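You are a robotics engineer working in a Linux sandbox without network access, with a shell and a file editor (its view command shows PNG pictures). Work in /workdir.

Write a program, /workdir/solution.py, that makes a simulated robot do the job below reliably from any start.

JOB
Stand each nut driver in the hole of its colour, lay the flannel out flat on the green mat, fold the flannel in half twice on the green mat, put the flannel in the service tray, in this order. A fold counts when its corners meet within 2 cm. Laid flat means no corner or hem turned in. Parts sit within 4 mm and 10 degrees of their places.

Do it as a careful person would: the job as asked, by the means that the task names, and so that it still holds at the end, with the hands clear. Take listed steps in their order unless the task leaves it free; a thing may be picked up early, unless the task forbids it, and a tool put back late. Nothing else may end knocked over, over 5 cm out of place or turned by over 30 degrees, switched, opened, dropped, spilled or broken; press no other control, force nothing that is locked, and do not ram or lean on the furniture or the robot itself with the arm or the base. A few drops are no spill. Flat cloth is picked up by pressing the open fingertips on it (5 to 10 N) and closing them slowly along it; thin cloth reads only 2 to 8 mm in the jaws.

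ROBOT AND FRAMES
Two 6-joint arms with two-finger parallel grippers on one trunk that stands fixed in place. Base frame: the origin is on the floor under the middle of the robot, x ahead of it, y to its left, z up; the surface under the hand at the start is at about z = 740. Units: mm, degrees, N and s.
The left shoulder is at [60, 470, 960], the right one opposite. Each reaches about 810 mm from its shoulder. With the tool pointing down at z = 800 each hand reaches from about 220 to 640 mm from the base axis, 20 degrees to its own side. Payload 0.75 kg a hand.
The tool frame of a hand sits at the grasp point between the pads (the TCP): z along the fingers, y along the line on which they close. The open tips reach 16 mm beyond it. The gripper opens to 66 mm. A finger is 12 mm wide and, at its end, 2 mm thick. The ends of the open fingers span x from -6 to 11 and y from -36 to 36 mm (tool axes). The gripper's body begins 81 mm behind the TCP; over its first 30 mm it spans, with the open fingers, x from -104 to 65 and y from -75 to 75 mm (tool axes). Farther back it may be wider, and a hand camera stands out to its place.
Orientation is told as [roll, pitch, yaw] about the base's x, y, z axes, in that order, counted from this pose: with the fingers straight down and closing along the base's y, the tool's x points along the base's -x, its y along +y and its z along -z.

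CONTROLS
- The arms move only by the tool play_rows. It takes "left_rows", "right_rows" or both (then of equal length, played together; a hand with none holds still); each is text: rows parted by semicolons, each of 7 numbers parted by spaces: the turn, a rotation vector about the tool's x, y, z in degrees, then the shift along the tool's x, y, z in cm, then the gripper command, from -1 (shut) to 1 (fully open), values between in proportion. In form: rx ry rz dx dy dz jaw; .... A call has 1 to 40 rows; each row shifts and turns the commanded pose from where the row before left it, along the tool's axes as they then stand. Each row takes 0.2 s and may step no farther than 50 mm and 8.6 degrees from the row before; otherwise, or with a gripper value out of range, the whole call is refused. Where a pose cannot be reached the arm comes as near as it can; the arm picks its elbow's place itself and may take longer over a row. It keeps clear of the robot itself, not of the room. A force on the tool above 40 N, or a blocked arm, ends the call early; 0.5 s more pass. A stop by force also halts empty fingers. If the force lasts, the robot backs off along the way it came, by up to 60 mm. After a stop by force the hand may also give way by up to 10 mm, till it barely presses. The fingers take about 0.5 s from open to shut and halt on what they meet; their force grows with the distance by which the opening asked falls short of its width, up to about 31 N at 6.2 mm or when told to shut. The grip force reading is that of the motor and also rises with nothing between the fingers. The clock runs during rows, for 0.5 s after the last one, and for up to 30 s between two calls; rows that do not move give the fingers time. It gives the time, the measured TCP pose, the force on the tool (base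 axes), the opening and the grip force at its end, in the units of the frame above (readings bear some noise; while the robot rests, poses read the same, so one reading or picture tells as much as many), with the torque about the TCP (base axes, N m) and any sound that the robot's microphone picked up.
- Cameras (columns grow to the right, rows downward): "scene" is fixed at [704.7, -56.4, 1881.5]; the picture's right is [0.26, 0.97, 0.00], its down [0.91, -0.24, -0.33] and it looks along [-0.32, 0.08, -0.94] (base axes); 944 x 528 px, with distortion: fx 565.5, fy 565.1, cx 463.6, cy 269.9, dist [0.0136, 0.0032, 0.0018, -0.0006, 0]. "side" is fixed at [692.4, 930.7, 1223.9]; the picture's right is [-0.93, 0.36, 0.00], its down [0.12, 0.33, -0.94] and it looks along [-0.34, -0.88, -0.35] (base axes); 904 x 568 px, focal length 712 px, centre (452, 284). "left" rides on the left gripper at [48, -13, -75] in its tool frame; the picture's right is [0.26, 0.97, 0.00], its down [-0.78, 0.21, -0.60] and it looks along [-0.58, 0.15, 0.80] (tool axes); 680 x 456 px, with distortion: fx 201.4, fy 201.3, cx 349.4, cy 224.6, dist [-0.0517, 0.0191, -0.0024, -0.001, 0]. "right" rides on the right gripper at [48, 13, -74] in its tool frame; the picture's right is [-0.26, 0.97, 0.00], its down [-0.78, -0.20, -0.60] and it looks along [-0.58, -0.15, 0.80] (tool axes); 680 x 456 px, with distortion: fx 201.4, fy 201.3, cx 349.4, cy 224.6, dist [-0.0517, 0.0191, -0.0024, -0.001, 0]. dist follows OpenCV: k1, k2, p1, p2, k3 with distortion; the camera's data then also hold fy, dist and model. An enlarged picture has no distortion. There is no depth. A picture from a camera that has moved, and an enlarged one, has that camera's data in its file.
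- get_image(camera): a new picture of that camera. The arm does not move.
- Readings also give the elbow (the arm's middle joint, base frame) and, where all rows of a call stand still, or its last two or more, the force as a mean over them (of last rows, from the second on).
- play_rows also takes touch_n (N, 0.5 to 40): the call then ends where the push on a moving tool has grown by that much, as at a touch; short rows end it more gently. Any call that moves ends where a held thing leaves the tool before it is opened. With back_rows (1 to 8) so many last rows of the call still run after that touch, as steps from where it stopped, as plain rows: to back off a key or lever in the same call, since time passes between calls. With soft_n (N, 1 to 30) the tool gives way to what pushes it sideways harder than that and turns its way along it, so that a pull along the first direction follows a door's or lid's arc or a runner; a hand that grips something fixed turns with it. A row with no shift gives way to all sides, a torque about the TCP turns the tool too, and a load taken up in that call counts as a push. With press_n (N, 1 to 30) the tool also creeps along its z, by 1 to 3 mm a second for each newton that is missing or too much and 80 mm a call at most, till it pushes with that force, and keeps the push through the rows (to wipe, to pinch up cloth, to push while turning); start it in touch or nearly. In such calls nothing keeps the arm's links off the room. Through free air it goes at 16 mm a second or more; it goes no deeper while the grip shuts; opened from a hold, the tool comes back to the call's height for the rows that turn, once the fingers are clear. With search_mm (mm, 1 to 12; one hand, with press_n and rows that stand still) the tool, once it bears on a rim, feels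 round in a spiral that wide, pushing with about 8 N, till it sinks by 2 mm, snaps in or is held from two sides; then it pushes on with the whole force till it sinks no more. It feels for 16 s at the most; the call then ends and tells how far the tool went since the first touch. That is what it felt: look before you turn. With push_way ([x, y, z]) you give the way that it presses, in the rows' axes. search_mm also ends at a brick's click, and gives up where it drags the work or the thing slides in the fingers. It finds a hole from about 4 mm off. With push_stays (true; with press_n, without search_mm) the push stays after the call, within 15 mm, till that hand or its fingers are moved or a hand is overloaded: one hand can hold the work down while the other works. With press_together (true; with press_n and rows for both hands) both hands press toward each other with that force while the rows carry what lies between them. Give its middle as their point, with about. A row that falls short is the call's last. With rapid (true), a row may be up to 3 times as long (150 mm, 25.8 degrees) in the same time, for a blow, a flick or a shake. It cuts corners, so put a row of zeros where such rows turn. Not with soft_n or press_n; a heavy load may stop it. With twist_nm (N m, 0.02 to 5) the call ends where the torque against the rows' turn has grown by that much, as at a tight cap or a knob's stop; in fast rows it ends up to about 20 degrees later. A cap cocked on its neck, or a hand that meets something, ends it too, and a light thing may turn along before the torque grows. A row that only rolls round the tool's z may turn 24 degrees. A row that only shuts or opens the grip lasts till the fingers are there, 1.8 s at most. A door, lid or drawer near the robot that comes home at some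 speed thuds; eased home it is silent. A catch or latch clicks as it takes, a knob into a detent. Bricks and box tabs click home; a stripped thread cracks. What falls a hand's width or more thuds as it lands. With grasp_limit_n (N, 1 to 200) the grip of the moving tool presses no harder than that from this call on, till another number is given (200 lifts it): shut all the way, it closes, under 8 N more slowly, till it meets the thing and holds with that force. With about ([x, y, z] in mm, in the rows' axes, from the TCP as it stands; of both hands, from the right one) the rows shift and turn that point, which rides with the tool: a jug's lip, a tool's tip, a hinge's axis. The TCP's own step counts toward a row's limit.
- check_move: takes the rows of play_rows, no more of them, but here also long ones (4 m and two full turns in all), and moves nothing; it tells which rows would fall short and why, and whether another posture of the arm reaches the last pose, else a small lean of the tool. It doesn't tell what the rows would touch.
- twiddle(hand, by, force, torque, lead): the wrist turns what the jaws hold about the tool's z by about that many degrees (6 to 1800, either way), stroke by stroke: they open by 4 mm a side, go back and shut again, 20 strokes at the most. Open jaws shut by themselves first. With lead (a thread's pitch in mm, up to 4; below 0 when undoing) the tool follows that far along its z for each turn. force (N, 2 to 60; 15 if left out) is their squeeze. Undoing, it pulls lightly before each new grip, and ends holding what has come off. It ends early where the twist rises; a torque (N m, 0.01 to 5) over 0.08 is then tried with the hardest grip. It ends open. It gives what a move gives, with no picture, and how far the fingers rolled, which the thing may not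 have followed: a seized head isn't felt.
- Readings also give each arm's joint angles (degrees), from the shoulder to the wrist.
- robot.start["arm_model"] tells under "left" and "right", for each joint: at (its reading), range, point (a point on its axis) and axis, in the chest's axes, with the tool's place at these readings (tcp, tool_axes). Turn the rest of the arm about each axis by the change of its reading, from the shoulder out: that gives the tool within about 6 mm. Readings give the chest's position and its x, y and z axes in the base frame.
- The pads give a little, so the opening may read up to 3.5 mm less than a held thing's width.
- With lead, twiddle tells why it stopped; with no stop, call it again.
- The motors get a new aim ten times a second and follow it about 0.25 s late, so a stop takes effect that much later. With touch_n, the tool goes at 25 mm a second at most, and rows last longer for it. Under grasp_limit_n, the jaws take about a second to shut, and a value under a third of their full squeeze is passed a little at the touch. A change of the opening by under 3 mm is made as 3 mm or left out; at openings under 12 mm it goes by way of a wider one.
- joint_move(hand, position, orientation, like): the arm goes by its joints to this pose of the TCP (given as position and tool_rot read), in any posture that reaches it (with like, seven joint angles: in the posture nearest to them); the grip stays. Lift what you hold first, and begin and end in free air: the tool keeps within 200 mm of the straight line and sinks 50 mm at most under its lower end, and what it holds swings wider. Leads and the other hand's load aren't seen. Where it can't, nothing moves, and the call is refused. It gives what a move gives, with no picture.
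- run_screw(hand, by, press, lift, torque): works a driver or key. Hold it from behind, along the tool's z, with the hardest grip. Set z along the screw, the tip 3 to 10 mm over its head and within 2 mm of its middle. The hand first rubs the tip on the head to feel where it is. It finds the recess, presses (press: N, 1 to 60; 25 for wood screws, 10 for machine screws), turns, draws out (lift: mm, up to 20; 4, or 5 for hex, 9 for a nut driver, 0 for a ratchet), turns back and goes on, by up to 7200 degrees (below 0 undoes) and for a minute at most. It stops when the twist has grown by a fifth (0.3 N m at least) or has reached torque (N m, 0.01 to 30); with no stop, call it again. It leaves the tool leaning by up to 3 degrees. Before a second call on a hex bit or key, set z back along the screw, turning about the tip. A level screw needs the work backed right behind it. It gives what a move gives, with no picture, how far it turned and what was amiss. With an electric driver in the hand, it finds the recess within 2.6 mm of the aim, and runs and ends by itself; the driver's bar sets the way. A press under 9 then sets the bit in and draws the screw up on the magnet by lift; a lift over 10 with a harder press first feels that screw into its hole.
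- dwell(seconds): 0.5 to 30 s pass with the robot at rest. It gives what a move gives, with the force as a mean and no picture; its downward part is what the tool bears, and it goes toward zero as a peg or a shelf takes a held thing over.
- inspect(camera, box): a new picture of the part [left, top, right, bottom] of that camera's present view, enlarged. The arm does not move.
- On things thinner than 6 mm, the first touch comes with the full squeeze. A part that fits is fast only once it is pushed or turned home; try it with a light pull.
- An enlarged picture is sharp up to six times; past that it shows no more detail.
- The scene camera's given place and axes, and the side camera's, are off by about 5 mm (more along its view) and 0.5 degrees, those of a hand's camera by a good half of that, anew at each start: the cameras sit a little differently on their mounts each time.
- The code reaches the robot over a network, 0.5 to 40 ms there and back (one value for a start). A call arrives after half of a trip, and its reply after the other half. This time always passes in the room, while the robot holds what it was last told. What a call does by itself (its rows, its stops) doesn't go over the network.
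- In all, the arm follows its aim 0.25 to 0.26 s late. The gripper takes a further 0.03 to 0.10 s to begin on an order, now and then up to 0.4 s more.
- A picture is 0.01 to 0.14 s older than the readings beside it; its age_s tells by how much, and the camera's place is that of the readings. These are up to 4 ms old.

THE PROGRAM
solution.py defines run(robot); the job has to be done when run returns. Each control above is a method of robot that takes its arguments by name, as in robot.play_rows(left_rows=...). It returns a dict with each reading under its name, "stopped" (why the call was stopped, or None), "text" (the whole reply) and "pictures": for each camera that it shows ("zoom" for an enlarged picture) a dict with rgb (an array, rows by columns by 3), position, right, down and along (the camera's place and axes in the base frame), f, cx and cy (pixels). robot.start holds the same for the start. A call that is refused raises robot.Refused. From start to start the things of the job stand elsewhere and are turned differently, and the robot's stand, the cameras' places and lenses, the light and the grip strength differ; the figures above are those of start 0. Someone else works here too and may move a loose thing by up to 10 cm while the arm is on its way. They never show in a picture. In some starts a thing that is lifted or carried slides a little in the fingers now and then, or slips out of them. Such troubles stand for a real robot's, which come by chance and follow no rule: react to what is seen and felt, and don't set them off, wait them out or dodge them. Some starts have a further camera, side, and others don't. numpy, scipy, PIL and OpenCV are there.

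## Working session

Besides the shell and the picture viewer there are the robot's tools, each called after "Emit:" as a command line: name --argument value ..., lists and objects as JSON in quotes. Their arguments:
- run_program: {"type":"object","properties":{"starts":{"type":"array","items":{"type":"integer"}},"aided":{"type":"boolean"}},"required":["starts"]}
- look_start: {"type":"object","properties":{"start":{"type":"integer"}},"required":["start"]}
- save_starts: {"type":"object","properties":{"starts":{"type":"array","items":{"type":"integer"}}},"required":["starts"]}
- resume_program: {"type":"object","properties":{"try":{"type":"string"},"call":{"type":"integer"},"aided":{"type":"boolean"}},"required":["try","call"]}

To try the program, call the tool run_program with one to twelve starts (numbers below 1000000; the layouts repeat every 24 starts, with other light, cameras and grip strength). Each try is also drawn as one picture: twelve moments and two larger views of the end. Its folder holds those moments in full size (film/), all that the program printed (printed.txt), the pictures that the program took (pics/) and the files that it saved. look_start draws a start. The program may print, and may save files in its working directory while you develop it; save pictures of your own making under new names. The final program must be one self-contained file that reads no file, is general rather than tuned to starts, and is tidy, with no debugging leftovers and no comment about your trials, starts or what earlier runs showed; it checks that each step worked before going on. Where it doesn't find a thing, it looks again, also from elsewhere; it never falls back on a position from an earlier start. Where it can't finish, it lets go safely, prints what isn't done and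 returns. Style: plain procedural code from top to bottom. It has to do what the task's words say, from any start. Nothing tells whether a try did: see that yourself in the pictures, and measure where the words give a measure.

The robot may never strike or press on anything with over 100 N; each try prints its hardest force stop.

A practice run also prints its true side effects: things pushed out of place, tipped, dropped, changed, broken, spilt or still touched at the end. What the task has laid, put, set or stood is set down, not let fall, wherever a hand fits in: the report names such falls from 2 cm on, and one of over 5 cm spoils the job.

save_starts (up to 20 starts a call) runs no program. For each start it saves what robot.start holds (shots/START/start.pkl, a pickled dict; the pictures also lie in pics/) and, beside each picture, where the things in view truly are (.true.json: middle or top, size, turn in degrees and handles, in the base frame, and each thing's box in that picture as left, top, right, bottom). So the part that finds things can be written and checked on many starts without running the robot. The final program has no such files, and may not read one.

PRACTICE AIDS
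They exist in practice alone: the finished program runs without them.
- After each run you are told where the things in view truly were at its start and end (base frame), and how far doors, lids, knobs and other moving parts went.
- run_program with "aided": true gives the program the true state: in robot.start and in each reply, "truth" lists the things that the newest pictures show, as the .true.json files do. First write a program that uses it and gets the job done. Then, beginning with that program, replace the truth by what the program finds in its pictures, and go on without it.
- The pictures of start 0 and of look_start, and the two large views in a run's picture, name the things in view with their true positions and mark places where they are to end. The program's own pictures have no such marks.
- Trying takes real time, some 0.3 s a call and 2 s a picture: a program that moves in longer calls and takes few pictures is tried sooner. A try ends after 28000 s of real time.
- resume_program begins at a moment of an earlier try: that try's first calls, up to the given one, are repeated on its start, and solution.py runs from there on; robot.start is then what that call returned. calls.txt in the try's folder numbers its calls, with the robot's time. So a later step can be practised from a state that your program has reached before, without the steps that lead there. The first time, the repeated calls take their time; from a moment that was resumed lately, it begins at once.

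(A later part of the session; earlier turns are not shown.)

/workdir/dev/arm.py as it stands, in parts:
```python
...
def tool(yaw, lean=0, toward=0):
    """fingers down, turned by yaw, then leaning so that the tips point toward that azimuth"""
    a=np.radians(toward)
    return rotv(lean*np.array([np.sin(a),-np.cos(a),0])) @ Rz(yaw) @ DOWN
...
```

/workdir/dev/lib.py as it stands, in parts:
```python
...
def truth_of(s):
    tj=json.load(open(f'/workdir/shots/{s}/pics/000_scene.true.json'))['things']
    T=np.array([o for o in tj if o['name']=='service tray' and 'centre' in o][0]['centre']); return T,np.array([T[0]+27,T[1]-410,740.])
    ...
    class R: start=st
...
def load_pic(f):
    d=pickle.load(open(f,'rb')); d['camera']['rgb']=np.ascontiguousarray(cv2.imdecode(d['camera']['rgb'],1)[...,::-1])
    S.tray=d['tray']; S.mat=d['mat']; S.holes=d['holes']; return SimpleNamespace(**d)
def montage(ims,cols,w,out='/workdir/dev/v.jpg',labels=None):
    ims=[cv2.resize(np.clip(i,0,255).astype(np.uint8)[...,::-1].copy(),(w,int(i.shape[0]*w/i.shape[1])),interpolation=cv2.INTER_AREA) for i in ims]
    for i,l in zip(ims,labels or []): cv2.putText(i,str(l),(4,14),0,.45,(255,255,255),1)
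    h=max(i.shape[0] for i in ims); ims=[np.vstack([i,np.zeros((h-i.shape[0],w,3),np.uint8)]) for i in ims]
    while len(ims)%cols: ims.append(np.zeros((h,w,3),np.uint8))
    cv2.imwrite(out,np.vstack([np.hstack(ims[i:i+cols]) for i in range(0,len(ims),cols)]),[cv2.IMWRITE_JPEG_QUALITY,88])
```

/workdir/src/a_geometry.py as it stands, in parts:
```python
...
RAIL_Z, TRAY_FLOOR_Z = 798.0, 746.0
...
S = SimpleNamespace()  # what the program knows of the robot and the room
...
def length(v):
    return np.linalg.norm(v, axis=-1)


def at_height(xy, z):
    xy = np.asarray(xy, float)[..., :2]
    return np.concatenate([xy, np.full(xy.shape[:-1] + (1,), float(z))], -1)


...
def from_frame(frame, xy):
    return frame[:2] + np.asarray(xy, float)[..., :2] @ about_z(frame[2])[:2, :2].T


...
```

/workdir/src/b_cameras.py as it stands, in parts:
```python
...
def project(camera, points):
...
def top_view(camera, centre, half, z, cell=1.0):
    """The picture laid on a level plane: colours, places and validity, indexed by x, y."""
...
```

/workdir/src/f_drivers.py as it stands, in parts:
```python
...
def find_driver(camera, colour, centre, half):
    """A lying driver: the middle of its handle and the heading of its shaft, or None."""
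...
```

View /workdir/start0/pics/000_scene.png

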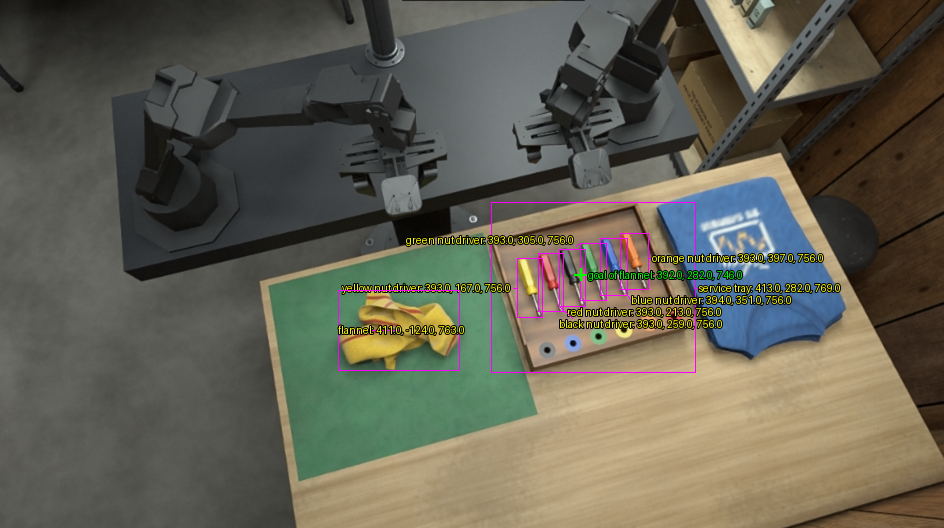

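```bash
cd /workdir; ls runs/010_start0 | head -80; cat dev/t5.py; grep -c . runs/010_start0/log.txt; sed -n '/STATE surveyed/,$p' runs/010_start0/log.txt | cut -c1-220 | head -70
```

```text
c001_scene.pkl
c002_scenez.pkl
c003_left.pkl
c004_scenez.pkl
c005_left.pkl
c006_scenez.pkl
c007_left.pkl
c008_scenez.pkl
c009_left.pkl
c010_left.pkl
c011_left.pkl
c012_leftz.pkl
c013_leftz.pkl
c014_left.pkl
c015_left.pkl
c016_leftz.pkl
c017_leftz.pkl
c018_left.pkl
c019_left.pkl
c020_leftz.pkl
c021_leftz.pkl
c022_left.pkl
c023_left.pkl
c024_leftz.pkl
c025_leftz.pkl
c026_left.pkl
c027_left.pkl
c028_scenez.pkl
c029_left.pkl
c030_scenez.pkl
c031_scenez.pkl
calls.txt
film
film.png
log.txt
pics
printed.txt
solution.py
stood.pkl
surveyed.pkl
exec(open('/workdir/dev/lib.py').read())
lying='yellow red black green blue orange'.split()
for s in range(24):
    st=pickle.load(open(f'shots/{s}/start.pkl','rb')); blank(st); T,M=truth_of(s)
    S.tray=np.array([T[0]+121,T[1],0.]); t=time.time(); print(s,end=' ')
    for cam,half in(('scene',320),('left',140)):
        c=st['pictures'][cam]; o=[]
        for i,n in enumerate(lying):
            d=find_driver(c,n,T[:2]-[20,0],half); o.append(None if d is None else np.r_[d.middle[:2]-[T[0]-45,T[1]-115+46*i],d.heading])
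        ok=np.array([x for x in o if x is not None]+[[0,0,0]]*all(x is None for x in o)); m=np.median(ok,0)
        print(cam,' '.join(n[:3] for n,x in zip(lying,o) if x is None),np.abs(ok-m).max(0),end=' | ')
    print('%.1fs'%(time.time()-t))
178
STATE surveyed t 62.6
[  61   67.9] n3  | r [ 250.3 -469.7  991. ] e[0.3 0.3 1. ] q[ -3 -30 128   6  83  -3] F[-4  2 -3] w66.0 g0 
   pic c002_scenez
{'black': namespace(score=np.float32(0.19576775), middle=array([368.2, 258.1, 756.3]), heading=np.float64(0.20819589131596672)), 'blue': namespace(score=np.float32(0.68040085), middle=array([366.8, 350.4, 756.3]), headin
[  67   72.6] n13  | l [366.5 258.3 814.5] e[0.5 0.2 0.6] q[-46  11 131  49  25 -90] F[ 1 -2  3] w66.0 g0 
   pic c003_left
look black namespace(score=np.float32(0.19576775), middle=array([368.2, 258.1, 756.3]), heading=np.float64(0.20819589131596672)) None
[  69   76.0] n13  | l [249.5 469.2 992. ] e[-0.5 -0.8  2. ] q[  0 -32 129   1  81  -2] F[ 6 -2  3] w66.0 g0 
   pic c004_scenez
[  73   79.5] n13  | l [367.3 257.8 814.2] e[ 1.3 -0.3  0.3] q[-46  11 131  49  25 -90] F[ 0 -2  4] w66.0 g0 
   pic c005_left
look black namespace(score=np.float32(0.19567849), middle=array([368.2, 258.1, 756.3]), heading=np.float64(0.15692637623996575)) None
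[  76   83.0] n13  | l [248.9 469.4 992.9] e[-1.1 -0.6  2.9] q[  0 -32 129   1  81  -2] F[ 5 -1  3] w66.0 g0 
   pic c006_scenez
[  79   86.5] n13  | l [367.9 257.4 813.4] e[ 1.9 -0.7 -0.5] q[-46  11 131  49  25 -90] F[ 1 -2  3] w66.0 g0 
   pic c007_left
look black namespace(score=np.float32(0.1959501), middle=array([368.2, 258.1, 756.3]), heading=np.float64(0.21638580746883918)) None
[  82   90.0] n13  | l [249.6 470.4 992.1] e[-0.4  0.4  2.1] q[  0 -32 129   1  81  -1] F[ 5 -2  3] w66.0 g0 
   pic c008_scenez
[  86   93.5] n13  | l [366.8 256.5 814.1] e[ 0.8 -1.6  0.2] q[-46  11 131  49  24 -89] F[ 0 -2  3] w66.0 g0 
   pic c009_left
look black namespace(score=np.float32(0.19590673), middle=array([368.2, 258.1, 756.3]), heading=np.float64(0.22620756173816403)) None
FAILED black
[  88   95.1] n2  | l [367.6 257.2 813. ] e[ 1.7 -0.9 -0.9] q[-46  11 131  50  24 -90] F[ 1 -1  2] w39.9 g0 | r [ 252.  -470.   993.6] e[2.  0.  3.6] q[ -3 -30 128   6  83  -3] F[-3  0 -2] w39.9 g0 
[  89   96.4] n3  | l [367.5 257.6 814. ] e[ 1.5 -0.5  0.1] q[-46  11 131  50  25 -90] F[ 0 -2  1] w66.0 g0 
   pic c010_left
look black namespace(score=np.float32(0.19576775), middle=array([368.2, 258.1, 756.3]), heading=np.float64(0.20819589131596672)) namespace(score=np.float32(0.2040237), middle=array([424.8, 352.2, 756.3]), heading=np.floa
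FAILED black
[  90   97.7] n2  | l [367.9 258.7 813. ] e[ 1.9  0.6 -1. ] q[-46  11 131  51  24 -91] F[ 1 -1  3] w39.9 g0 | r [ 252.4 -469.9  993.5] e[2.4 0.1 3.5] q[ -3 -30 128   6  83  -3] F[-2 -1  0] w39.9 g0 
[  93  102.7] n22  | l [367.4 348.9 815.3] e[ 2.4 -1.4  0.9] q[ -31    3  145 -105  -16   76] F[-2  0  3] w66.0 g0 
   pic c011_left
look blue namespace(score=np.float32(0.68040085), middle=array([366.8, 350.4, 756.3]), heading=np.float64(0.2936419458111743)) namespace(score=np.float32(0.64501005), middle=array([370.2, 351.2, 756.3]), heading=np.float
[  96  104.1] n4  | l [370.5 348.6 777.3] e[ 2.7 -2.7  0.6] q[ -29   11  143 -100  -13   75] F[-6  2  2] w38.0 g0 
[  96  105.1] n1  | l [371.  350.7 777.7] e[ 3.2 -0.5  0.9] q[-29  11 143 -99 -13  73] F[ 5 -3 -2] w38.0 g0 
[  97  105.9] n1  | l [369.5 351.3 776.9] e[1.7 0.  0.2] q[-29  11 143 -99 -13  73] F[ 6 -2 -3] w38.0 g0 
[  98  107.8] n6 {'touch_n': 14} | l [371.3 349.7 749.8] e[ 3.6 -1.7  1.2] q[-29  18 142 -77 -13  50] F[-2  2  4] w38.0 g0 
[  99  108.7] n1  | l [371.1 349.7 749.6] e[ 3.4 -1.7  0.9] q[-29  18 142 -78 -13  51] F[-4  4  3] w22.1 g31 
[ 100  109.6] n2  | l [371.3 349.6 749.7] e[ 3.6 -1.8  1. ] q[-29  18 142 -78 -13  51] F[-3  2  2] w22.1 g31 
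gripped [-90.5   0.   42.6] [-76.5   0.   47. ]
[ 101  110.9] n4  | l [368.9 350.8 799. ] e[ 1.2 -0.6  0.4] q[ -30    6  143 -112  -15   87] F[ 1  2 -4] w22.1 g31 
[ 106  117.2] n29  | l [487.7 205.6 917.5] e[-0.9  1.5 -2.4] q[ -50   18  120  -76  -46 -135] F[-3  5  2] w22.1 g31 
   pic c012_leftz
[ 109  118.9] n6  | l [538.  206.2 895.6] e[-0.5  1.9 -3.4] q[ -44   26  112  -72  -42 -137] F[-6  5  3] w22.1 g31 
   pic c013_leftz
ring blue [531.9 204.3] [ 1.  -0.3]
[ 110  119.9] n2  | l [539.1 205.8 886.4] e[-0.6  1.7 -3.5] q[ -44   27  112  -71  -42 -138] F[-7  5  2] w22.1 g31 
[ 110  120.6] n1  | l [540.5 205.1 889. ] e[ 0.8  1.1 -0.9] q[ -44   27  112  -70  -43 -138] F[-2  3 -1] w22.1 g32 
[ 111  121.3] n1  | l [540.3 205.3 888.8] e[ 0.6  1.3 -1.1] q[ -44   27  111  -71  -43 -138] F[-3  3 -2] w22.1 g31 
tip [0.4 0.9 3.9]
[ 112  123.2] n11 {'touch_n': 9} | l [539.5 204.  875.9] e[0. 0. 0.] q[ -44   29  111  -69  -43 -140] F[ 0  0 -2] w22.1 g31 stopped in row 5 (left hand): the force on the tool changed by as much as was asked; the command
      TEXT left joints allow a turn about the tool's z of: [310.0, -30.0] stopped in row 5 (left hand): the force on the tool changed by as much as was asked; the commanded pose now lies on the row's line, as far along a
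tip [-0.6  0.1 -9. ]
[ 131  143.5] n3 {'press_n': 8, 'search_mm': 7} | l [534.8 202.8 831.3] e[0. 0. 0.] q[ -45   37  112  -61  -49 -152] F[ 8 -4  9] w21.8 g31 
      TEXT left joints allow a turn about the tool's z of: [320.0, -20.0] the left tool went since the first touch: [-6.2, -1.3, -1.3]
searched tip [ -1.3  -1.9 -53.8]
[ 134  145.7] n2  | l [530.5 202.7 829.8] e[-4.4 -0.1 -1.5] q[ -46   37  113  -59  -52 -156] F[ 2 -1 17] w39.9 g0 
[ 135  147.1] n4  | l [470.2 206.8 831.1] e[-14.    5.  -21.6] q[ -53   32  122  -65  -55 -156] F[ 5 -5 -6] w39.9 g0 
   pic c014_left
[ 136  147.8] n1  | l [469.8 207.9 831.5] e[-14.4   6.  -21.2] q[ -53   32  122  -65  -55 -156] F[ 5 -4 -6] w39.9 g0 
[ 137  148.5] n0 {'anchor': 1} | l [469.9 208.2 831.8] e[0.1 0.3 0.3] q[ -53   32  122  -65  -55 -156] F[ 3 -1 -4] w39.9 g0 
[ 140  155.3] n29  | l [365.7 302.5 816.3] e[ 0.8 -1.9  2.2] q[-40   6 139  58  20 -93] F[ 0 -2  1] w66.0 g0 
   pic c015_left
look green namespace(score=np.float32(0.55175346), middle=array([367. , 304.4, 756.3]), heading=np.float64(0.4254189268849302)) namespace(score=np.float32(0.62830794), middle=array([369.4, 304.2, 756.3]), heading=np.floa
[ 142  156.7] n4  | l [368.  302.4 779.2] e[ 1.1 -1.8  2.5] q[ -38   14  138   67   15 -100] F[-5  2  4] w38.0 g0 
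[ 143  157.4] n1  | l [368.1 303.9 777.6] e[ 1.2 -0.3  0.9] q[-37  14 138  66  15 -99] F[ 0 -2  2] w38.0 g0 
[ 144  159.2] n6 {'touch_n': 14} | l [367.6 300.5 749.7] e[ 0.7 -3.8  1.1] q[ -38   20  137   86   13 -119] F[-5  2  2] w38.0 g0 
[ 145  160.1] n1  | l [367.9 301.1 749.7] e[ 1.  -3.2  1. ] q[ -38   20  137   86   14 -119] F[-4  3  4] w22.1 g31 
[ 145  161.1] n2  | l [368.  301.  749.7] e[ 1.1 -3.3  1. ] q[ -38   20  137   86   14 -119] F[-3  3  4] w22.1 g31 
gripped [-90.2   0.   43.1] [-78.4   0.   48.5]
[ 146  162.4] n4  | l [368.  304.  799.2] e[ 1.1 -0.3  0.5] q[-38  10 138  57  18 -90] F[ 0  1 -5] w22.1 g31 
```

```bash
cd /workdir; cat > dev/t7.py <<'EOF'
exec(open('/workdir/dev/lib.py').read())
ims=[];lab=[]
for s in [0,1,2,3,5,7,10,14,18,20]:
    f=sorted(glob.glob(f'runs/010_start{s}/c0*_left.pkl')+glob.glob(f'runs/010_start{s}/c0*_right.pkl'))[0]
    d=load_pic(f); ims.append(d.camera['rgb'][:330,120:600]); lab.append(f[5:])
montage(ims,4,400,labels=lab)
EOF
python3 dev/t7.py
```

```text
(no output)
```

View /workdir/dev/v.jpg

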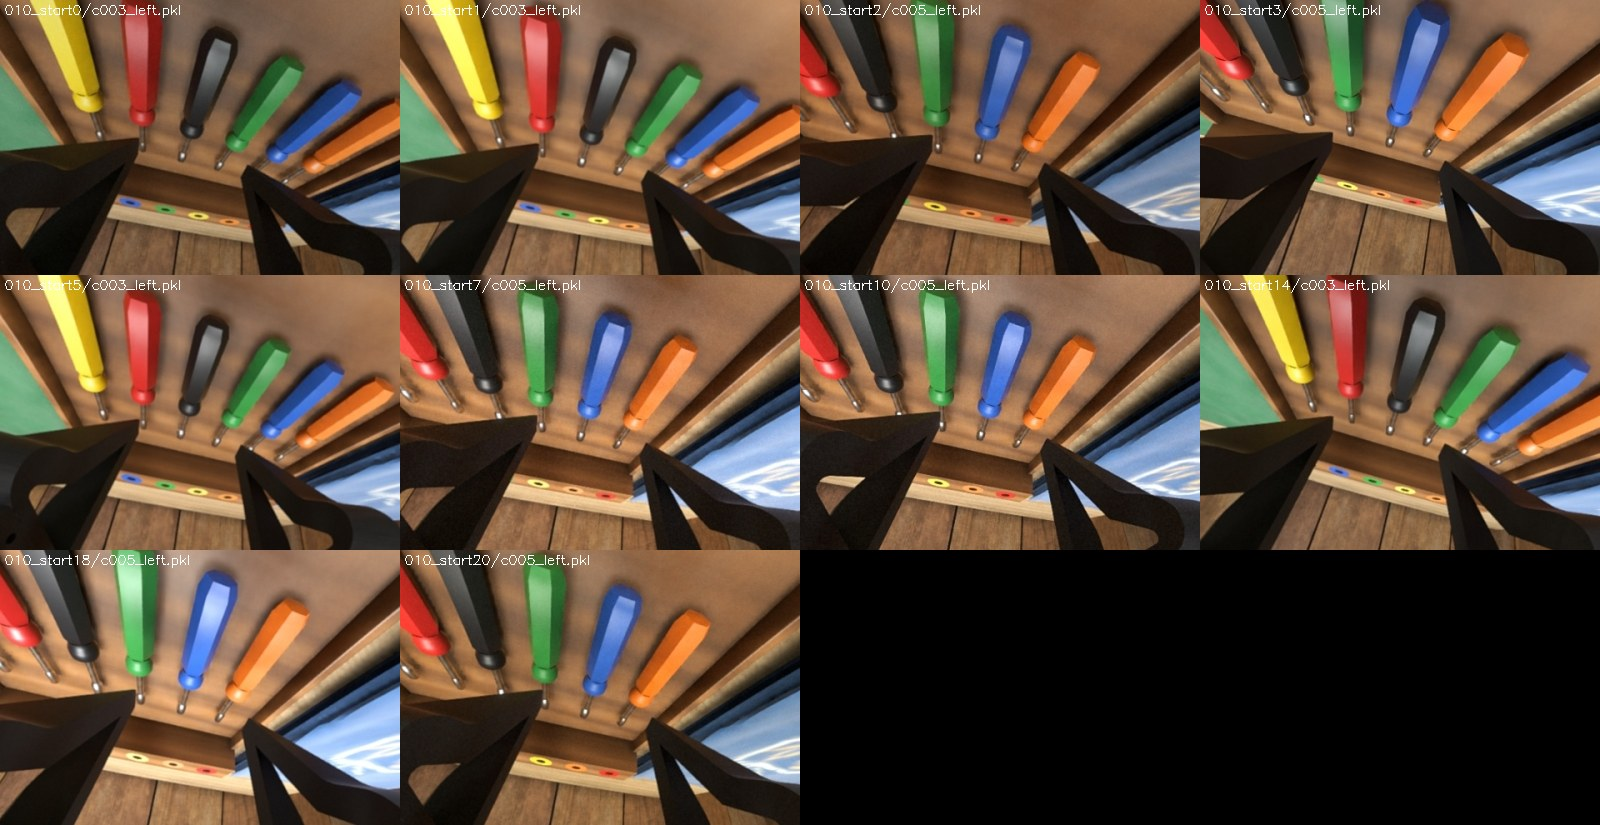

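```bash
cd /workdir; cat > dev/t7.py <<'EOF'
exec(open('/workdir/dev/lib.py').read())
np.set_printoptions(precision=2)
def dbg(colour, middle, angle, w, l, aside, shafts, facets, flanks):
    if length(middle-ex)<15: print('   ',middle.round(1),'%.1f'%angle,w,'%.1f'%l,aside,np.array(shafts),facets,flanks)
S.debug=dbg
for s in [0,1,2,3,5,7,10,14,18,20]:
    for f in sorted(glob.glob(f'runs/010_start{s}/c002*'))+sorted(glob.glob(f'runs/010_start{s}/c003*')):
        d=load_pic(f); ex=from_frame(S.tray,[-166,-23]); print(f[5:], find_driver(d.camera,'black',ex,50) is not None)
EOF
python3 dev/t7.py
```

```text
    [368.3 258.1] 0.2 [23.58 23.81] 80.1 [0.   0.01] [0.3  0.01] [ 0.15 -0.04  1.62] [ 0.12 -0.12  1.94]
010_start0/c002_scenez.pkl True
    [368.7 257.8] 177.8 [23.03 20.1 ] 83.7 [0.09 0.12] [0.  0.2] [ 0.21 -0.17  1.52] [ 0.26 -0.25  1.87]
010_start0/c003_left.pkl False
    [419.9 209.1] -0.1 [23.69 23.63] 79.8 [0.01 0.  ] [0.35 0.01] [ 0.14 -0.04  1.65] [ 0.16 -0.13  1.94]
010_start1/c002_scenez.pkl True
    [421.4 209.4] -2.4 [20.07 23.23] 84.7 [0.   0.01] [0.18 0.  ] [ 0.2  -0.13  1.57] [ 0.26 -0.25  1.92]
010_start1/c003_left.pkl False
    [374.2  57.4] -0.0 [23.21 23.55] 78.6 [0.03 0.01] [0.36 0.01] [ 0.22 -0.08  1.56] [ 0.19 -0.17  1.89]
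010_start2/c002_scenez.pkl False
    [374.2  57.4] -0.0 [23.23 23.54] 78.6 [0.04 0.01] [0.36 0.01] [ 0.21 -0.09  1.56] [ 0.19 -0.17  1.89]
010_start2/c003_scenez.pkl False
    [424.6 306. ] 0.2 [25.32 25.73] 79.7 [ 0.05 -0.02] [0.43 0.02] [ 0.2  -0.06  1.56] [ 0.22 -0.18  1.86]
010_start3/c002_scenez.pkl False
    [424.7 306.1] -0.1 [25.22 25.58] 79.6 [ 0.04 -0.01] [0.44 0.02] [ 0.2  -0.05  1.56] [ 0.22 -0.17  1.86]
010_start3/c003_scenez.pkl False
    [472.2 206.1] -0.4 [23.63 23.73] 80.3 [-0.02  0.  ] [0.33 0.01] [ 0.14 -0.04  1.61] [ 0.14 -0.11  1.93]
010_start5/c002_scenez.pkl True
    [469.  206.8] 178.1 [22.59 20.25] 82.5 [ 0.04 -0.04] [0.  0.2] [ 0.24 -0.2   1.58] [ 0.27 -0.26  1.93]
010_start5/c003_left.pkl False
    [516.  212.5] 180.3 [22.87 22.58] 77.5 [ 0.01 -0.03] [0.02 0.3 ] [ 0.22 -0.16  1.37] [ 0.18 -0.14  1.96]
010_start7/c002_scenez.pkl False
    [516.  212.5] 180.3 [22.87 22.59] 77.5 [ 0.01 -0.03] [0.01 0.31] [ 0.22 -0.16  1.37] [ 0.18 -0.14  1.96]
010_start7/c003_scenez.pkl False
    [420.9   9.5] 0.0 [22.83 23.29] 80.0 [0.16 0.05] [0.34 0.02] [ 0.24 -0.14  1.32] [ 0.21 -0.15  1.87]
010_start10/c002_scenez.pkl False
    [421.    9.5] 0.1 [22.84 23.3 ] 80.1 [0.2  0.07] [0.34 0.02] [ 0.24 -0.15  1.31] [ 0.21 -0.14  1.87]
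010_start10/c003_scenez.pkl False
    [314.2 408.5] 0.7 [23.98 24.95] 81.2 [0.03 0.16] [0.35 0.02] [ 0.19 -0.05  1.58] [ 0.2  -0.15  1.88]
010_start14/c002_scenez.pkl True
    [302.1 408.9] 179.7 [23.04 23.06] 83.5 [-0.14 -0.47] [0.   0.22] [ 0.2  -0.18  1.5 ] [ 0.24 -0.23  1.92]
    [321.3 417.5] 137.9 [32.67 21.56] 71.9 [0.67 2.91] [0. 0.] [ 0.17 -0.17  1.73] [ 0.19 -0.21  1.82]
010_start14/c003_left.pkl False
    [427.4 107.7] -0.8 [22.77 23.09] 79.2 [-0.01 -0.01] [0.3  0.01] [ 0.2  -0.1   1.45] [ 0.16 -0.12  2.01]
010_start18/c002_scenez.pkl False
    [427.4 107.7] -0.7 [22.76 23.1 ] 79.1 [-0.01 -0.01] [0.3  0.01] [ 0.2  -0.11  1.44] [ 0.16 -0.12  2.02]
010_start18/c003_scenez.pkl False
    [374.7 100.7] 15.3 [26.56 14.83] 78.6 [-0.26 -0.49] [0.04 0.02] [ 0.17 -0.15  1.64] [ 0.17 -0.18  1.9 ]
010_start20/c002_scenez.pkl False
    [374.6 100.6] 15.4 [26.61 14.85] 78.4 [-0.27 -0.53] [0.04 0.02] [ 0.17 -0.16  1.64] [ 0.16 -0.18  1.9 ]
010_start20/c003_scenez.pkl False
```

```bash
cd /workdir; cat > dev/t8.py <<'EOF'
exec(open('/workdir/dev/lib.py').read())
np.set_printoptions(precision=1)
ims=[];lab=[]
for s in [0,3,7,18]:
    fs=sorted(glob.glob(f'runs/010_start{s}/c0*_leftz.pkl'))
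    for f in fs[:6]:
        d=load_pic(f); h=d.held; p,R=d.tool[h['hand']]; tip=p+R@h['tip']; way=R@h['way']
        im=d.camera['rgb'].copy()
        for k in (0,20,40):
            u=project(d.camera,tip-k*way); cv2.circle(im,tuple(int(v) for v in u),3,(255,0,255),-1)
        u=project(d.camera,at_height(d.holes[h['colour']],RAIL_Z)); cv2.drawMarker(im,tuple(int(v) for v in u),(0,255,255),0,12)
        ims.append(im); lab.append(f[14:-4]+' '+h['colour'])
print(im.shape, [o for o in d.truth if h['colour'] in o['name']])
montage(ims,6,300,labels=lab)
EOF
python3 dev/t8.py
```

```text
(455, 680, 3) [{'name': 'yellow nut driver', 'centre': [587.0, 210.0, 879.0], 'size': [24.0, 20.0, 126.0], 'yaw': 90.0, 'tilt': 0, 'foot_top_z': [816.0, 942.0]}]
```

View /workdir/dev/v.jpg

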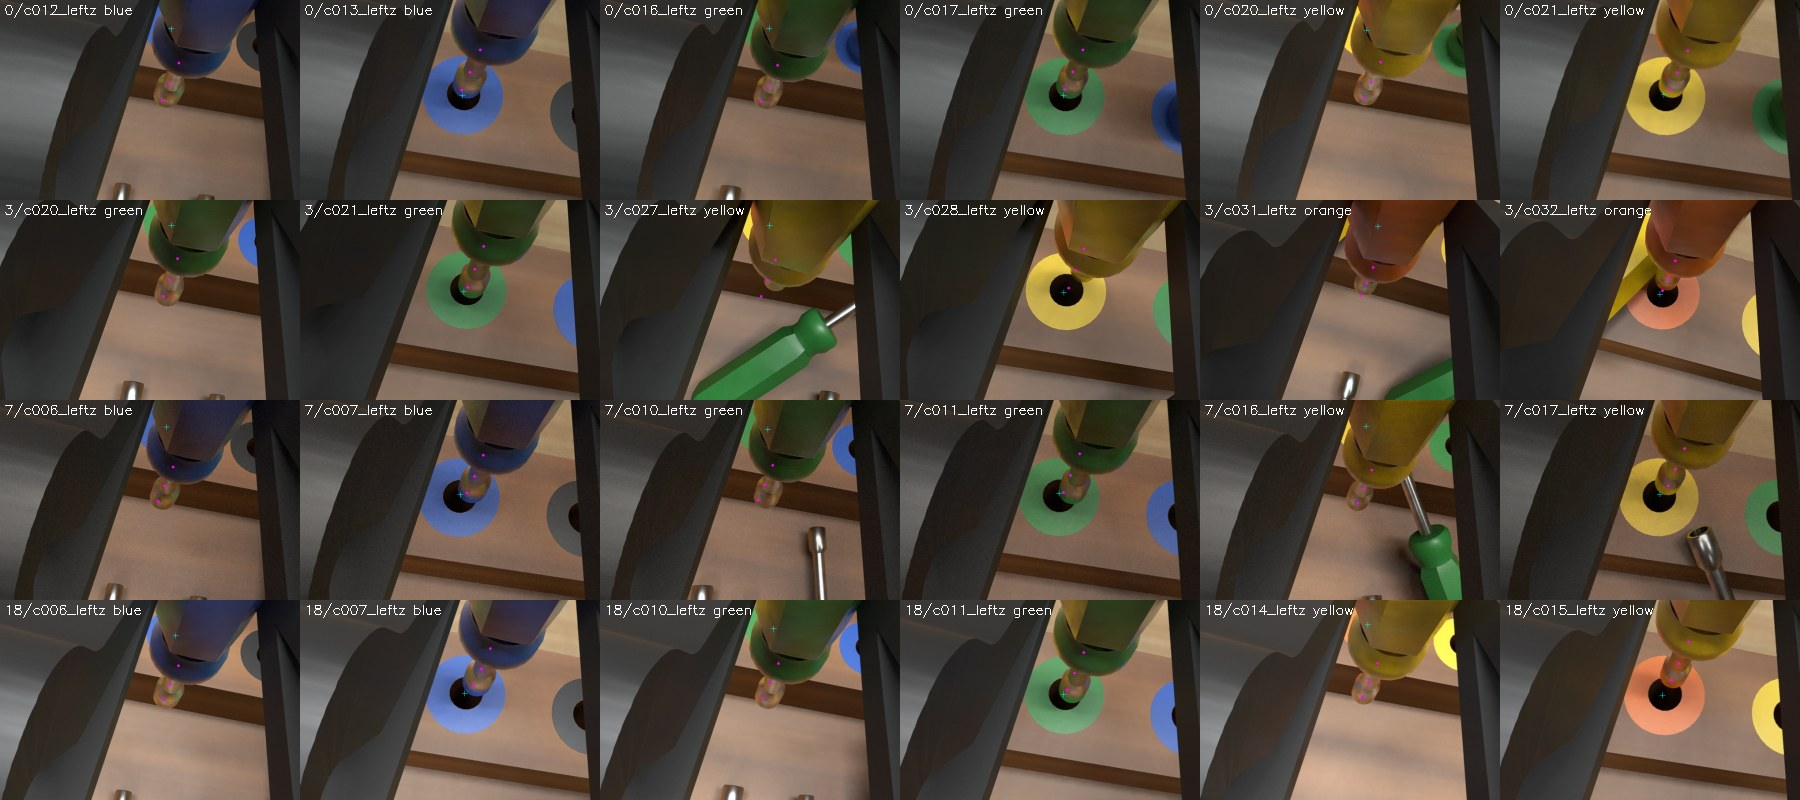

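```bash
cd /workdir; for s in 1 2 3 5 7 10 14 18 20; do echo "== $s"; sed -n '/STATE surveyed/,$p' runs/010_start$s/log.txt | grep -E '^(ring|tip|searched|touched)|since the first' | sed -e 's/.*TEXT.*of: \[[^]]*\]//' | cut -c1-150 | tr '\n' ' ' | sed -e 's/ring/\n ring/g' -e 's/  */ /g'; echo; done
```

```text
== 1

 ring blue [583.1 154.9] [ 0.3 -1.1] tip [-1. 1. 3.2] tip [ 1.3 -1.3 -3.3] the left tool went since the first touch: [-7.2, -1.0, -1.3] searched tip [ -1.5 -0.9 -51.9] 
 ring green [583. 206.9] None tip [-0.5 -0.7 4.8] tip [ 4.2 -2. -3. ] the left tool went since the first touch: [-3.2, 9.9, -12.0] searched tip [ 6.9 4.2 -14.9] tip [ 5.7 3.2 -52.4] 
 ring yellow [583. 258.8] [-0.4 -0.7] tip [-0.2 1. 4.2] tip [ -0.4 0.9 -47.6] 
 ring orange [583.1 310.7] [-0.1 0.1] tip [0.5 0.9 5.5] tip [ -0.3 0.6 -48.1] 
 ring red [582.6 362.5] None tip [-0. 0.4 4.9] tip [ -1.6 2. -47.6] 
== 2

 ring blue [537.4 2.3] [-0.1 -0.8] tip [-0.3 -2.9 5.6] tip [ 4.2 -4.1 -2. ] the left tool went since the first touch: [-4.2, -0.4, -2.1] searched tip [ 7.6 -8.3 -3.6] 
 ring green [537.6 54.3] [-0. -0.6] tip [0.5 0.3 3.6] tip [ 0.8 -0.6 1.6] the left tool went since the first touch: [0.5, 1.3, -47.7] stopped in row 3 (left hand): it sank and bears again, or is held from two sides; the com searched tip [ 6.2 -0.6 -50.9] touched [-0.7 2.6 -0.9] 
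 ring yellow [537.8 106.4] [-0. -0.4] tip [ 0.6 -0.5 4.6] tip [ 0.1 0.9 -47.7] 
 ring orange [538.1 158.5] [-0.4 -0.3] tip [-0.4 -0.3 3.9] tip [ -0.6 0.6 -47.8] 
 ring red [538. 210.6] None tip [ 0.1 -0.7 5.6] tip [ 0.8 -0.8 -46.6] 
== 3

 ring green [587.9 303.7] [ 1.7 -1.1] tip [0.5 0.5 4.6] tip [ 3.1 -1.6 -2.7] the left tool went since the first touch: [-2.9, 5.0, -1.4] searched tip [ 8.8 0.9 -3.4] 
 ring yellow [588.2 355.7] [ 1.4 -0.7] tip [0.4 0.1 5.2] tip [ 4.8 -0.4 -7.7] the left tool went since the first touch: [-5.7, -0.6, -13.2] stopped in row 3 (left hand): it sank and bears again, or is held from two sides; the c searched tip [ 6.4 -1.6 -20.6] tip [ 11.5 -1.8 -33.3] 
 ring orange [588.6 407.7] None tip [0.1 0.6 4.4] tip [ 4.9 -0.1 -1.8] the left tool went since the first touch: [-6.5, -8.3, -1.6] searched tip [ 7.3 -5. -2.6] 
 ring red [588.6 459.8] None tip [0. 0.2 4.8] tip [ -0.6 -0.6 -48.1] 
== 5

 ring blue [634.9 150.2] [-2.5 -2.6] tip [-0.4 -0.5 4.9] tip [ 4.5 -3. -3.8] the left tool went since the first touch: [-8.2, -1.4, -1.8] searched tip [ 4.9 -6.4 -5.2] 
 ring green [635.2 202.3] None tip [-0.2 0.8 3.1] tip [-1. 2.1 -3.5] the left tool went since the first touch: [3.5, 0.0, -0.4] searched tip [ 3.1 1.8 -51.5] 
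 ring yellow [635.8 254.5] [-3. -2.2] tip [ 1. -1.1 5.6] tip [ 3.5 -1. -2.2] the left tool went since the first touch: [-5.4, -1.3, -1.9] searched tip [ 6.4 -3.2 -3.2] 
 ring orange [636.3 306.7] None tip [ 0. -1.3 3.8] tip [ -1. -1.4 -46.9] 
 ring red [636.2 358.6] None tip [-0.3 0.9 5.2] tip [ -1.3 -0.4 -47.9] 
== 7

 ring blue [681.3 157.9] [-0.4 0.2] tip [ 0. -0.2 2.1] tip [-1.2 -0.6 -0.7] the left tool went since the first touch: [-6.8, -0.7, -1.9] searched tip [ 2.4 -5. -5.7] 
 ring green [681. 209.9] None tip [-0.7 1.7 2.3] tip [ 3.1 -1.7 -4.2] the left tool went since the first touch: [-5.9, -1.7, -1.7] searched tip [ 6.9 -7.5 -5.2] touched [ 5.2 -5.5 13.3] 
 ring yellow [680.7 262.1] [-0.6 0.2] tip [0.2 0.6 4.2] tip [ -1.3 0.5 -48.2] 
 ring orange [680.6 314.1] [-0.7 -0.1] tip [-0. -0.1 4.2] tip [ -0.4 0.1 -48. ] 
 ring red [680.1 366.1] None tip [-0.7 0.1 3.1] tip [ -1.2 -0.3 -47.9] 
== 10

 ring blue [584.3 -45.8] [0.4 0.3] tip [1. 1.1 4.1] tip [-0.5 1.5 -5.4] the left tool went since the first touch: [-2.4, 1.2, -0.9] searched tip [ -0.2 -1. -52.7] 
 ring green [584.2 6.3] None tip [-0.4 1.7 2.9] tip [-0.9 0.1 0.3] the left tool went since the first touch: [1.0, 0.3, -1.8] searched tip [ 6.6 -5.1 -5.3] 
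 ring yellow [584.2 58.3] [-0.2 -0.9] tip [ 0.8 -0.8 4.9] tip [ -0.1 -0.2 -46.4] 
 ring orange [584.3 110.3] None tip [-0.2 -0.3 4.6] tip [ -0.2 1.6 -19.6] tip [ 3.5 -1.6 -27.3] touched [-0.2 3. -1.2] 
 ring red [583.9 162.2] None tip [ 0.7 -0.6 4. ] tip [ 0. -1.1 -46.1] 
== 14

== 18

 ring blue [590.7 50.5] [ 0.4 -0.5] tip [ 0.8 -0.8 6.4] tip [ 4.9 -3.2 -4.3] the left tool went since the first touch: [-7.4, 0.1, -1.6] searched tip [ 3.3 -6.1 -5.5] 
 ring green [591.1 102.6] None tip [ 0.4 -0.9 4.8] tip [ 5. -2.8 -3.4] the left tool went since the first touch: [-4.2, 0.7, -1.5] searched tip [ 7.5 -3.8 -4. ] 
 ring yellow [592.4 206.7] None tip [-0.3 1.4 3.7] tip [ 1.4 -0.8 -46.5] 
 ring orange [590.1 -1.5] None tip [-0.4 0.3 3.2] tip [2.3 0.4 3.5] the left tool went since the first touch: [-6.1, 2.5, -0.8] searched tip [ -1.5 2.9 -48.8] 
 ring red [592.4 258.8] None tip [ 0.5 -1.3 5. ] tip [ 0.6 -0.7 -45.9] 
== 20

 ring blue [536.2 51.6] None tip [ 0.8 -0.1 5.6] tip [ -2.4 0.9 -44.3] 
 ring green [536.3 103.5] None tip [ 2.9 -2.5 9.1] tip [ 6.2 -2.9 -5.1] the left tool went since the first touch: [5.6, 0.9, -1.3] searched tip [19.5 -4.9 -5.7] 
 ring yellow [536.5 155.6] None tip [0.1 0.4 4.2] tip [ 0.6 -2.3 -43.9] 
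 ring orange [536.8 207.7] None tip [0.4 0.5 5.1] tip [ 0.1 -1.3 -46.2] 
 ring red [536.6 259.8] None tip [0.6 0.7 5. ] tip [ 0.4 -2.7 -48. ] 
```

```bash
cd /workdir; cat > dev/t9.py <<'EOF'
exec(open('/workdir/dev/lib.py').read())
d=load_pic('runs/010_start0/c002_scenez.pkl')
v,pl,ok=top_view(d.camera,from_frame(S.tray,[-125,0]),(85,140),756.3,0.25)
ims=[v]
d=load_pic('runs/010_start0/c013_leftz.pkl'); ims.append(d.camera['rgb'])
d=load_pic('runs/010_start7/c017_leftz.pkl'); ims.append(d.camera['rgb'])
d=load_pic('runs/010_start0/c012_leftz.pkl'); ims.append(d.camera['rgb'])
print(v.shape, d.camera['f'], d.held, d.tool['left'][1].T@(d.camera['position']-d.tool['left'][0]))
montage(ims,2,840)
EOF
python3 dev/t9.py
```

```text
(681, 1121, 3) 941.3 {'cost': np.float64(11.31500087051974), 'hand': 'left', 'lean': 26, 'point': array([8.5, 0. , 5.9]), 'way': array([-0.9,  0. ,  0.4]), 'place': array([356.8, 350.3, 756.3]), 'axes': array([[-0.9, -0. ,  0.4],
       [-0. ,  1. ,  0. ],
       [-0.4,  0. , -0.9]]), 'posture': array([-29.9,  17.7, 143.5, -69.9, -14.4,  41.7]), 'tip': array([-76.5,   0. ,  47. ]), 'colour': 'blue'} [ 49.3 -14.1 -74.2]
```

View /workdir/dev/v.jpg

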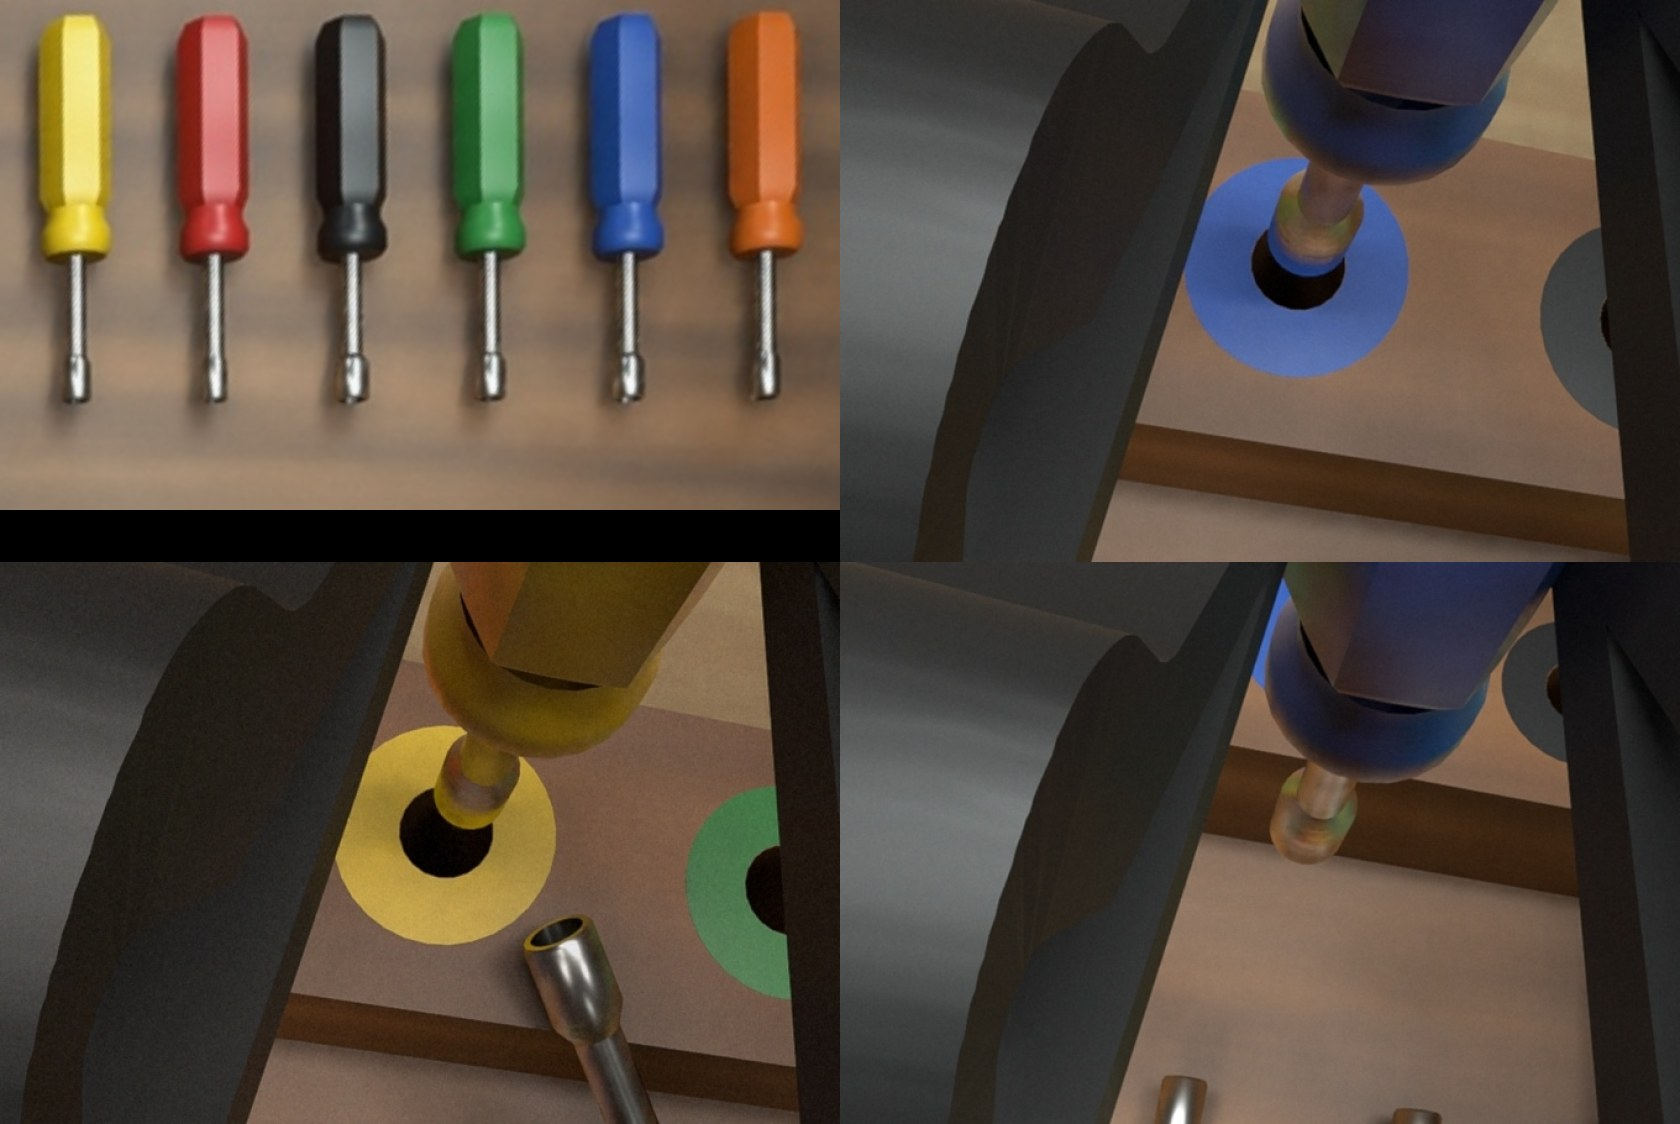

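```bash
cd /workdir; cat > dev/t10.py <<'EOF'
exec(open('/workdir/dev/lib.py').read())
np.set_printoptions(precision=1)
for s in [0,1,2,3,5,7,10,18,20]:
    fs=sorted(glob.glob(f'runs/010_start{s}/c0*_leftz.pkl')+glob.glob(f'runs/010_start{s}/c0*_rightz.pkl'))
    T,_=truth_of(s); o=[]
    for f in fs[1::2]:
        d=load_pic(f); h=d.held; p,R=d.tool[h['hand']]; tip=p+R@h['tip']; way=R@h['way']
        off=np.r_[S.tray[:2]-[T[0]+121,T[1]],0]
        t=[o for o in d.truth if h['colour'] in o['name']]
        if t: t=t[0]; o.append('%s%s %s t%d z%.0f'%(h['hand'][0],h['colour'][:3],np.array(t['centre'])+off-(tip-63*way),t['tilt'],t['foot_top_z'][0]-tip[2]))
    print(s,' | '.join(o))
EOF
python3 dev/t10.py; grep -n "left the tool\|slid" runs/010_start*/log.txt | cut -c1-260 | head
```

```text
0 lblu [-0.7  0.4  4.3] t1 z4 | lgre [-0.4  0.2  3. ] t1 z3 | lyel [0.6 0.5 4. ] t0 z4 | lora [-0.2  0.1  4.3] t0 z4
1 lblu [-0.6 -0.5  2.6] t1 z3 | lgre [-1.8 -0.3  2.6] t1 z3 | lyel [-0.4 -0.3  3.6] t0 z4 | lora [-0.2 -0.6  3.9] t0 z4 | lred [-1.1  0.   5. ] t0 z4
2 lblu [ 0.4 -0.3  1.3] t1 z1 | lgre [-0.1 -0.1  2.9] t0 z3 | lyel [ 0.4 -0.2  3.5] t0 z4 | lora [ 0.1 -0.1  1.7] t1 z2 | lred [ 0.1 -0.   2.7] t0 z3
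3 lgre [-1.4 -0.   2.4] t1 z2 | lyel [-6.9 -0.4  7.5] t9 z6 | lora [1.2 0.  1.2] t1 z1 | lred [-1.9 -0.1  1.4] t1 z1
5 lblu [4.4 0.  3.8] t1 z4 | lgre [4.2 0.6 3.6] t1 z3 | lyel [4.2 1.  2. ] t0 z2 | lora [3.6 0.3 1.9] t1 z2 | lred [2.9 1.1 1.8] t1 z2
7 lblu [ 0.7 -1.4  3.5] t1 z4 | lgre [ 1.1 -1.4  3.3] t2 z3 | lyel [ 1.3 -0.8  3.3] t1 z2 | lora [ 2.3 -1.1  3. ] t1 z3 | lred [2.9 0.3 4.2] t1 z4
10 lblu [-0.4 -1.3  4. ] t0 z4 | lgre [ 0.2 -1.5  3.7] t1 z3 | ryel [ 0.5 -0.4  2.7] t1 z2 | lora [ 0.7 -0.4  4.6] t1 z5 | lred [ 0.4 -1.   4.2] t0 z4
18 lblu [1.4 0.5 3.9] t1 z4 | lgre [ 0.6 -0.2  3.4] t2 z2 | lyel [0.2 0.7 3.4] t0 z3 | lora [0.6 0.3 0. ] t2 z0 | lred [-1.  -0.3  2.7] t1 z3
20 lblu [1.3 0.1 4.3] t1 z4 | lgre [ 1.4 -0.8  5.1] t1 z4 | lyel [ 1.4 -0.1  4.4] t1 z4 | lora [ 1.7 -0.1  4.5] t1 z5 | lred [ 0.3 -0.4  4.1] t0 z4
runs/010_start3/log.txt:116:[ 199  181.8] n27  | l [502.2 307.1 853.6] e[0. 0. 0.] q[-33  17 121  83  30 -27] F[-2  1  0] w0.0 g26 stopped in row 12 (left hand): the held thing left the tool; the commanded pose is now the measured one
runs/010_start3/log.txt:117:      TEXT left joints allow a turn about the tool's z of: [200.0, -140.0] stopped in row 12 (left hand): the held thing left the tool; the commanded pose is now the measured one
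```

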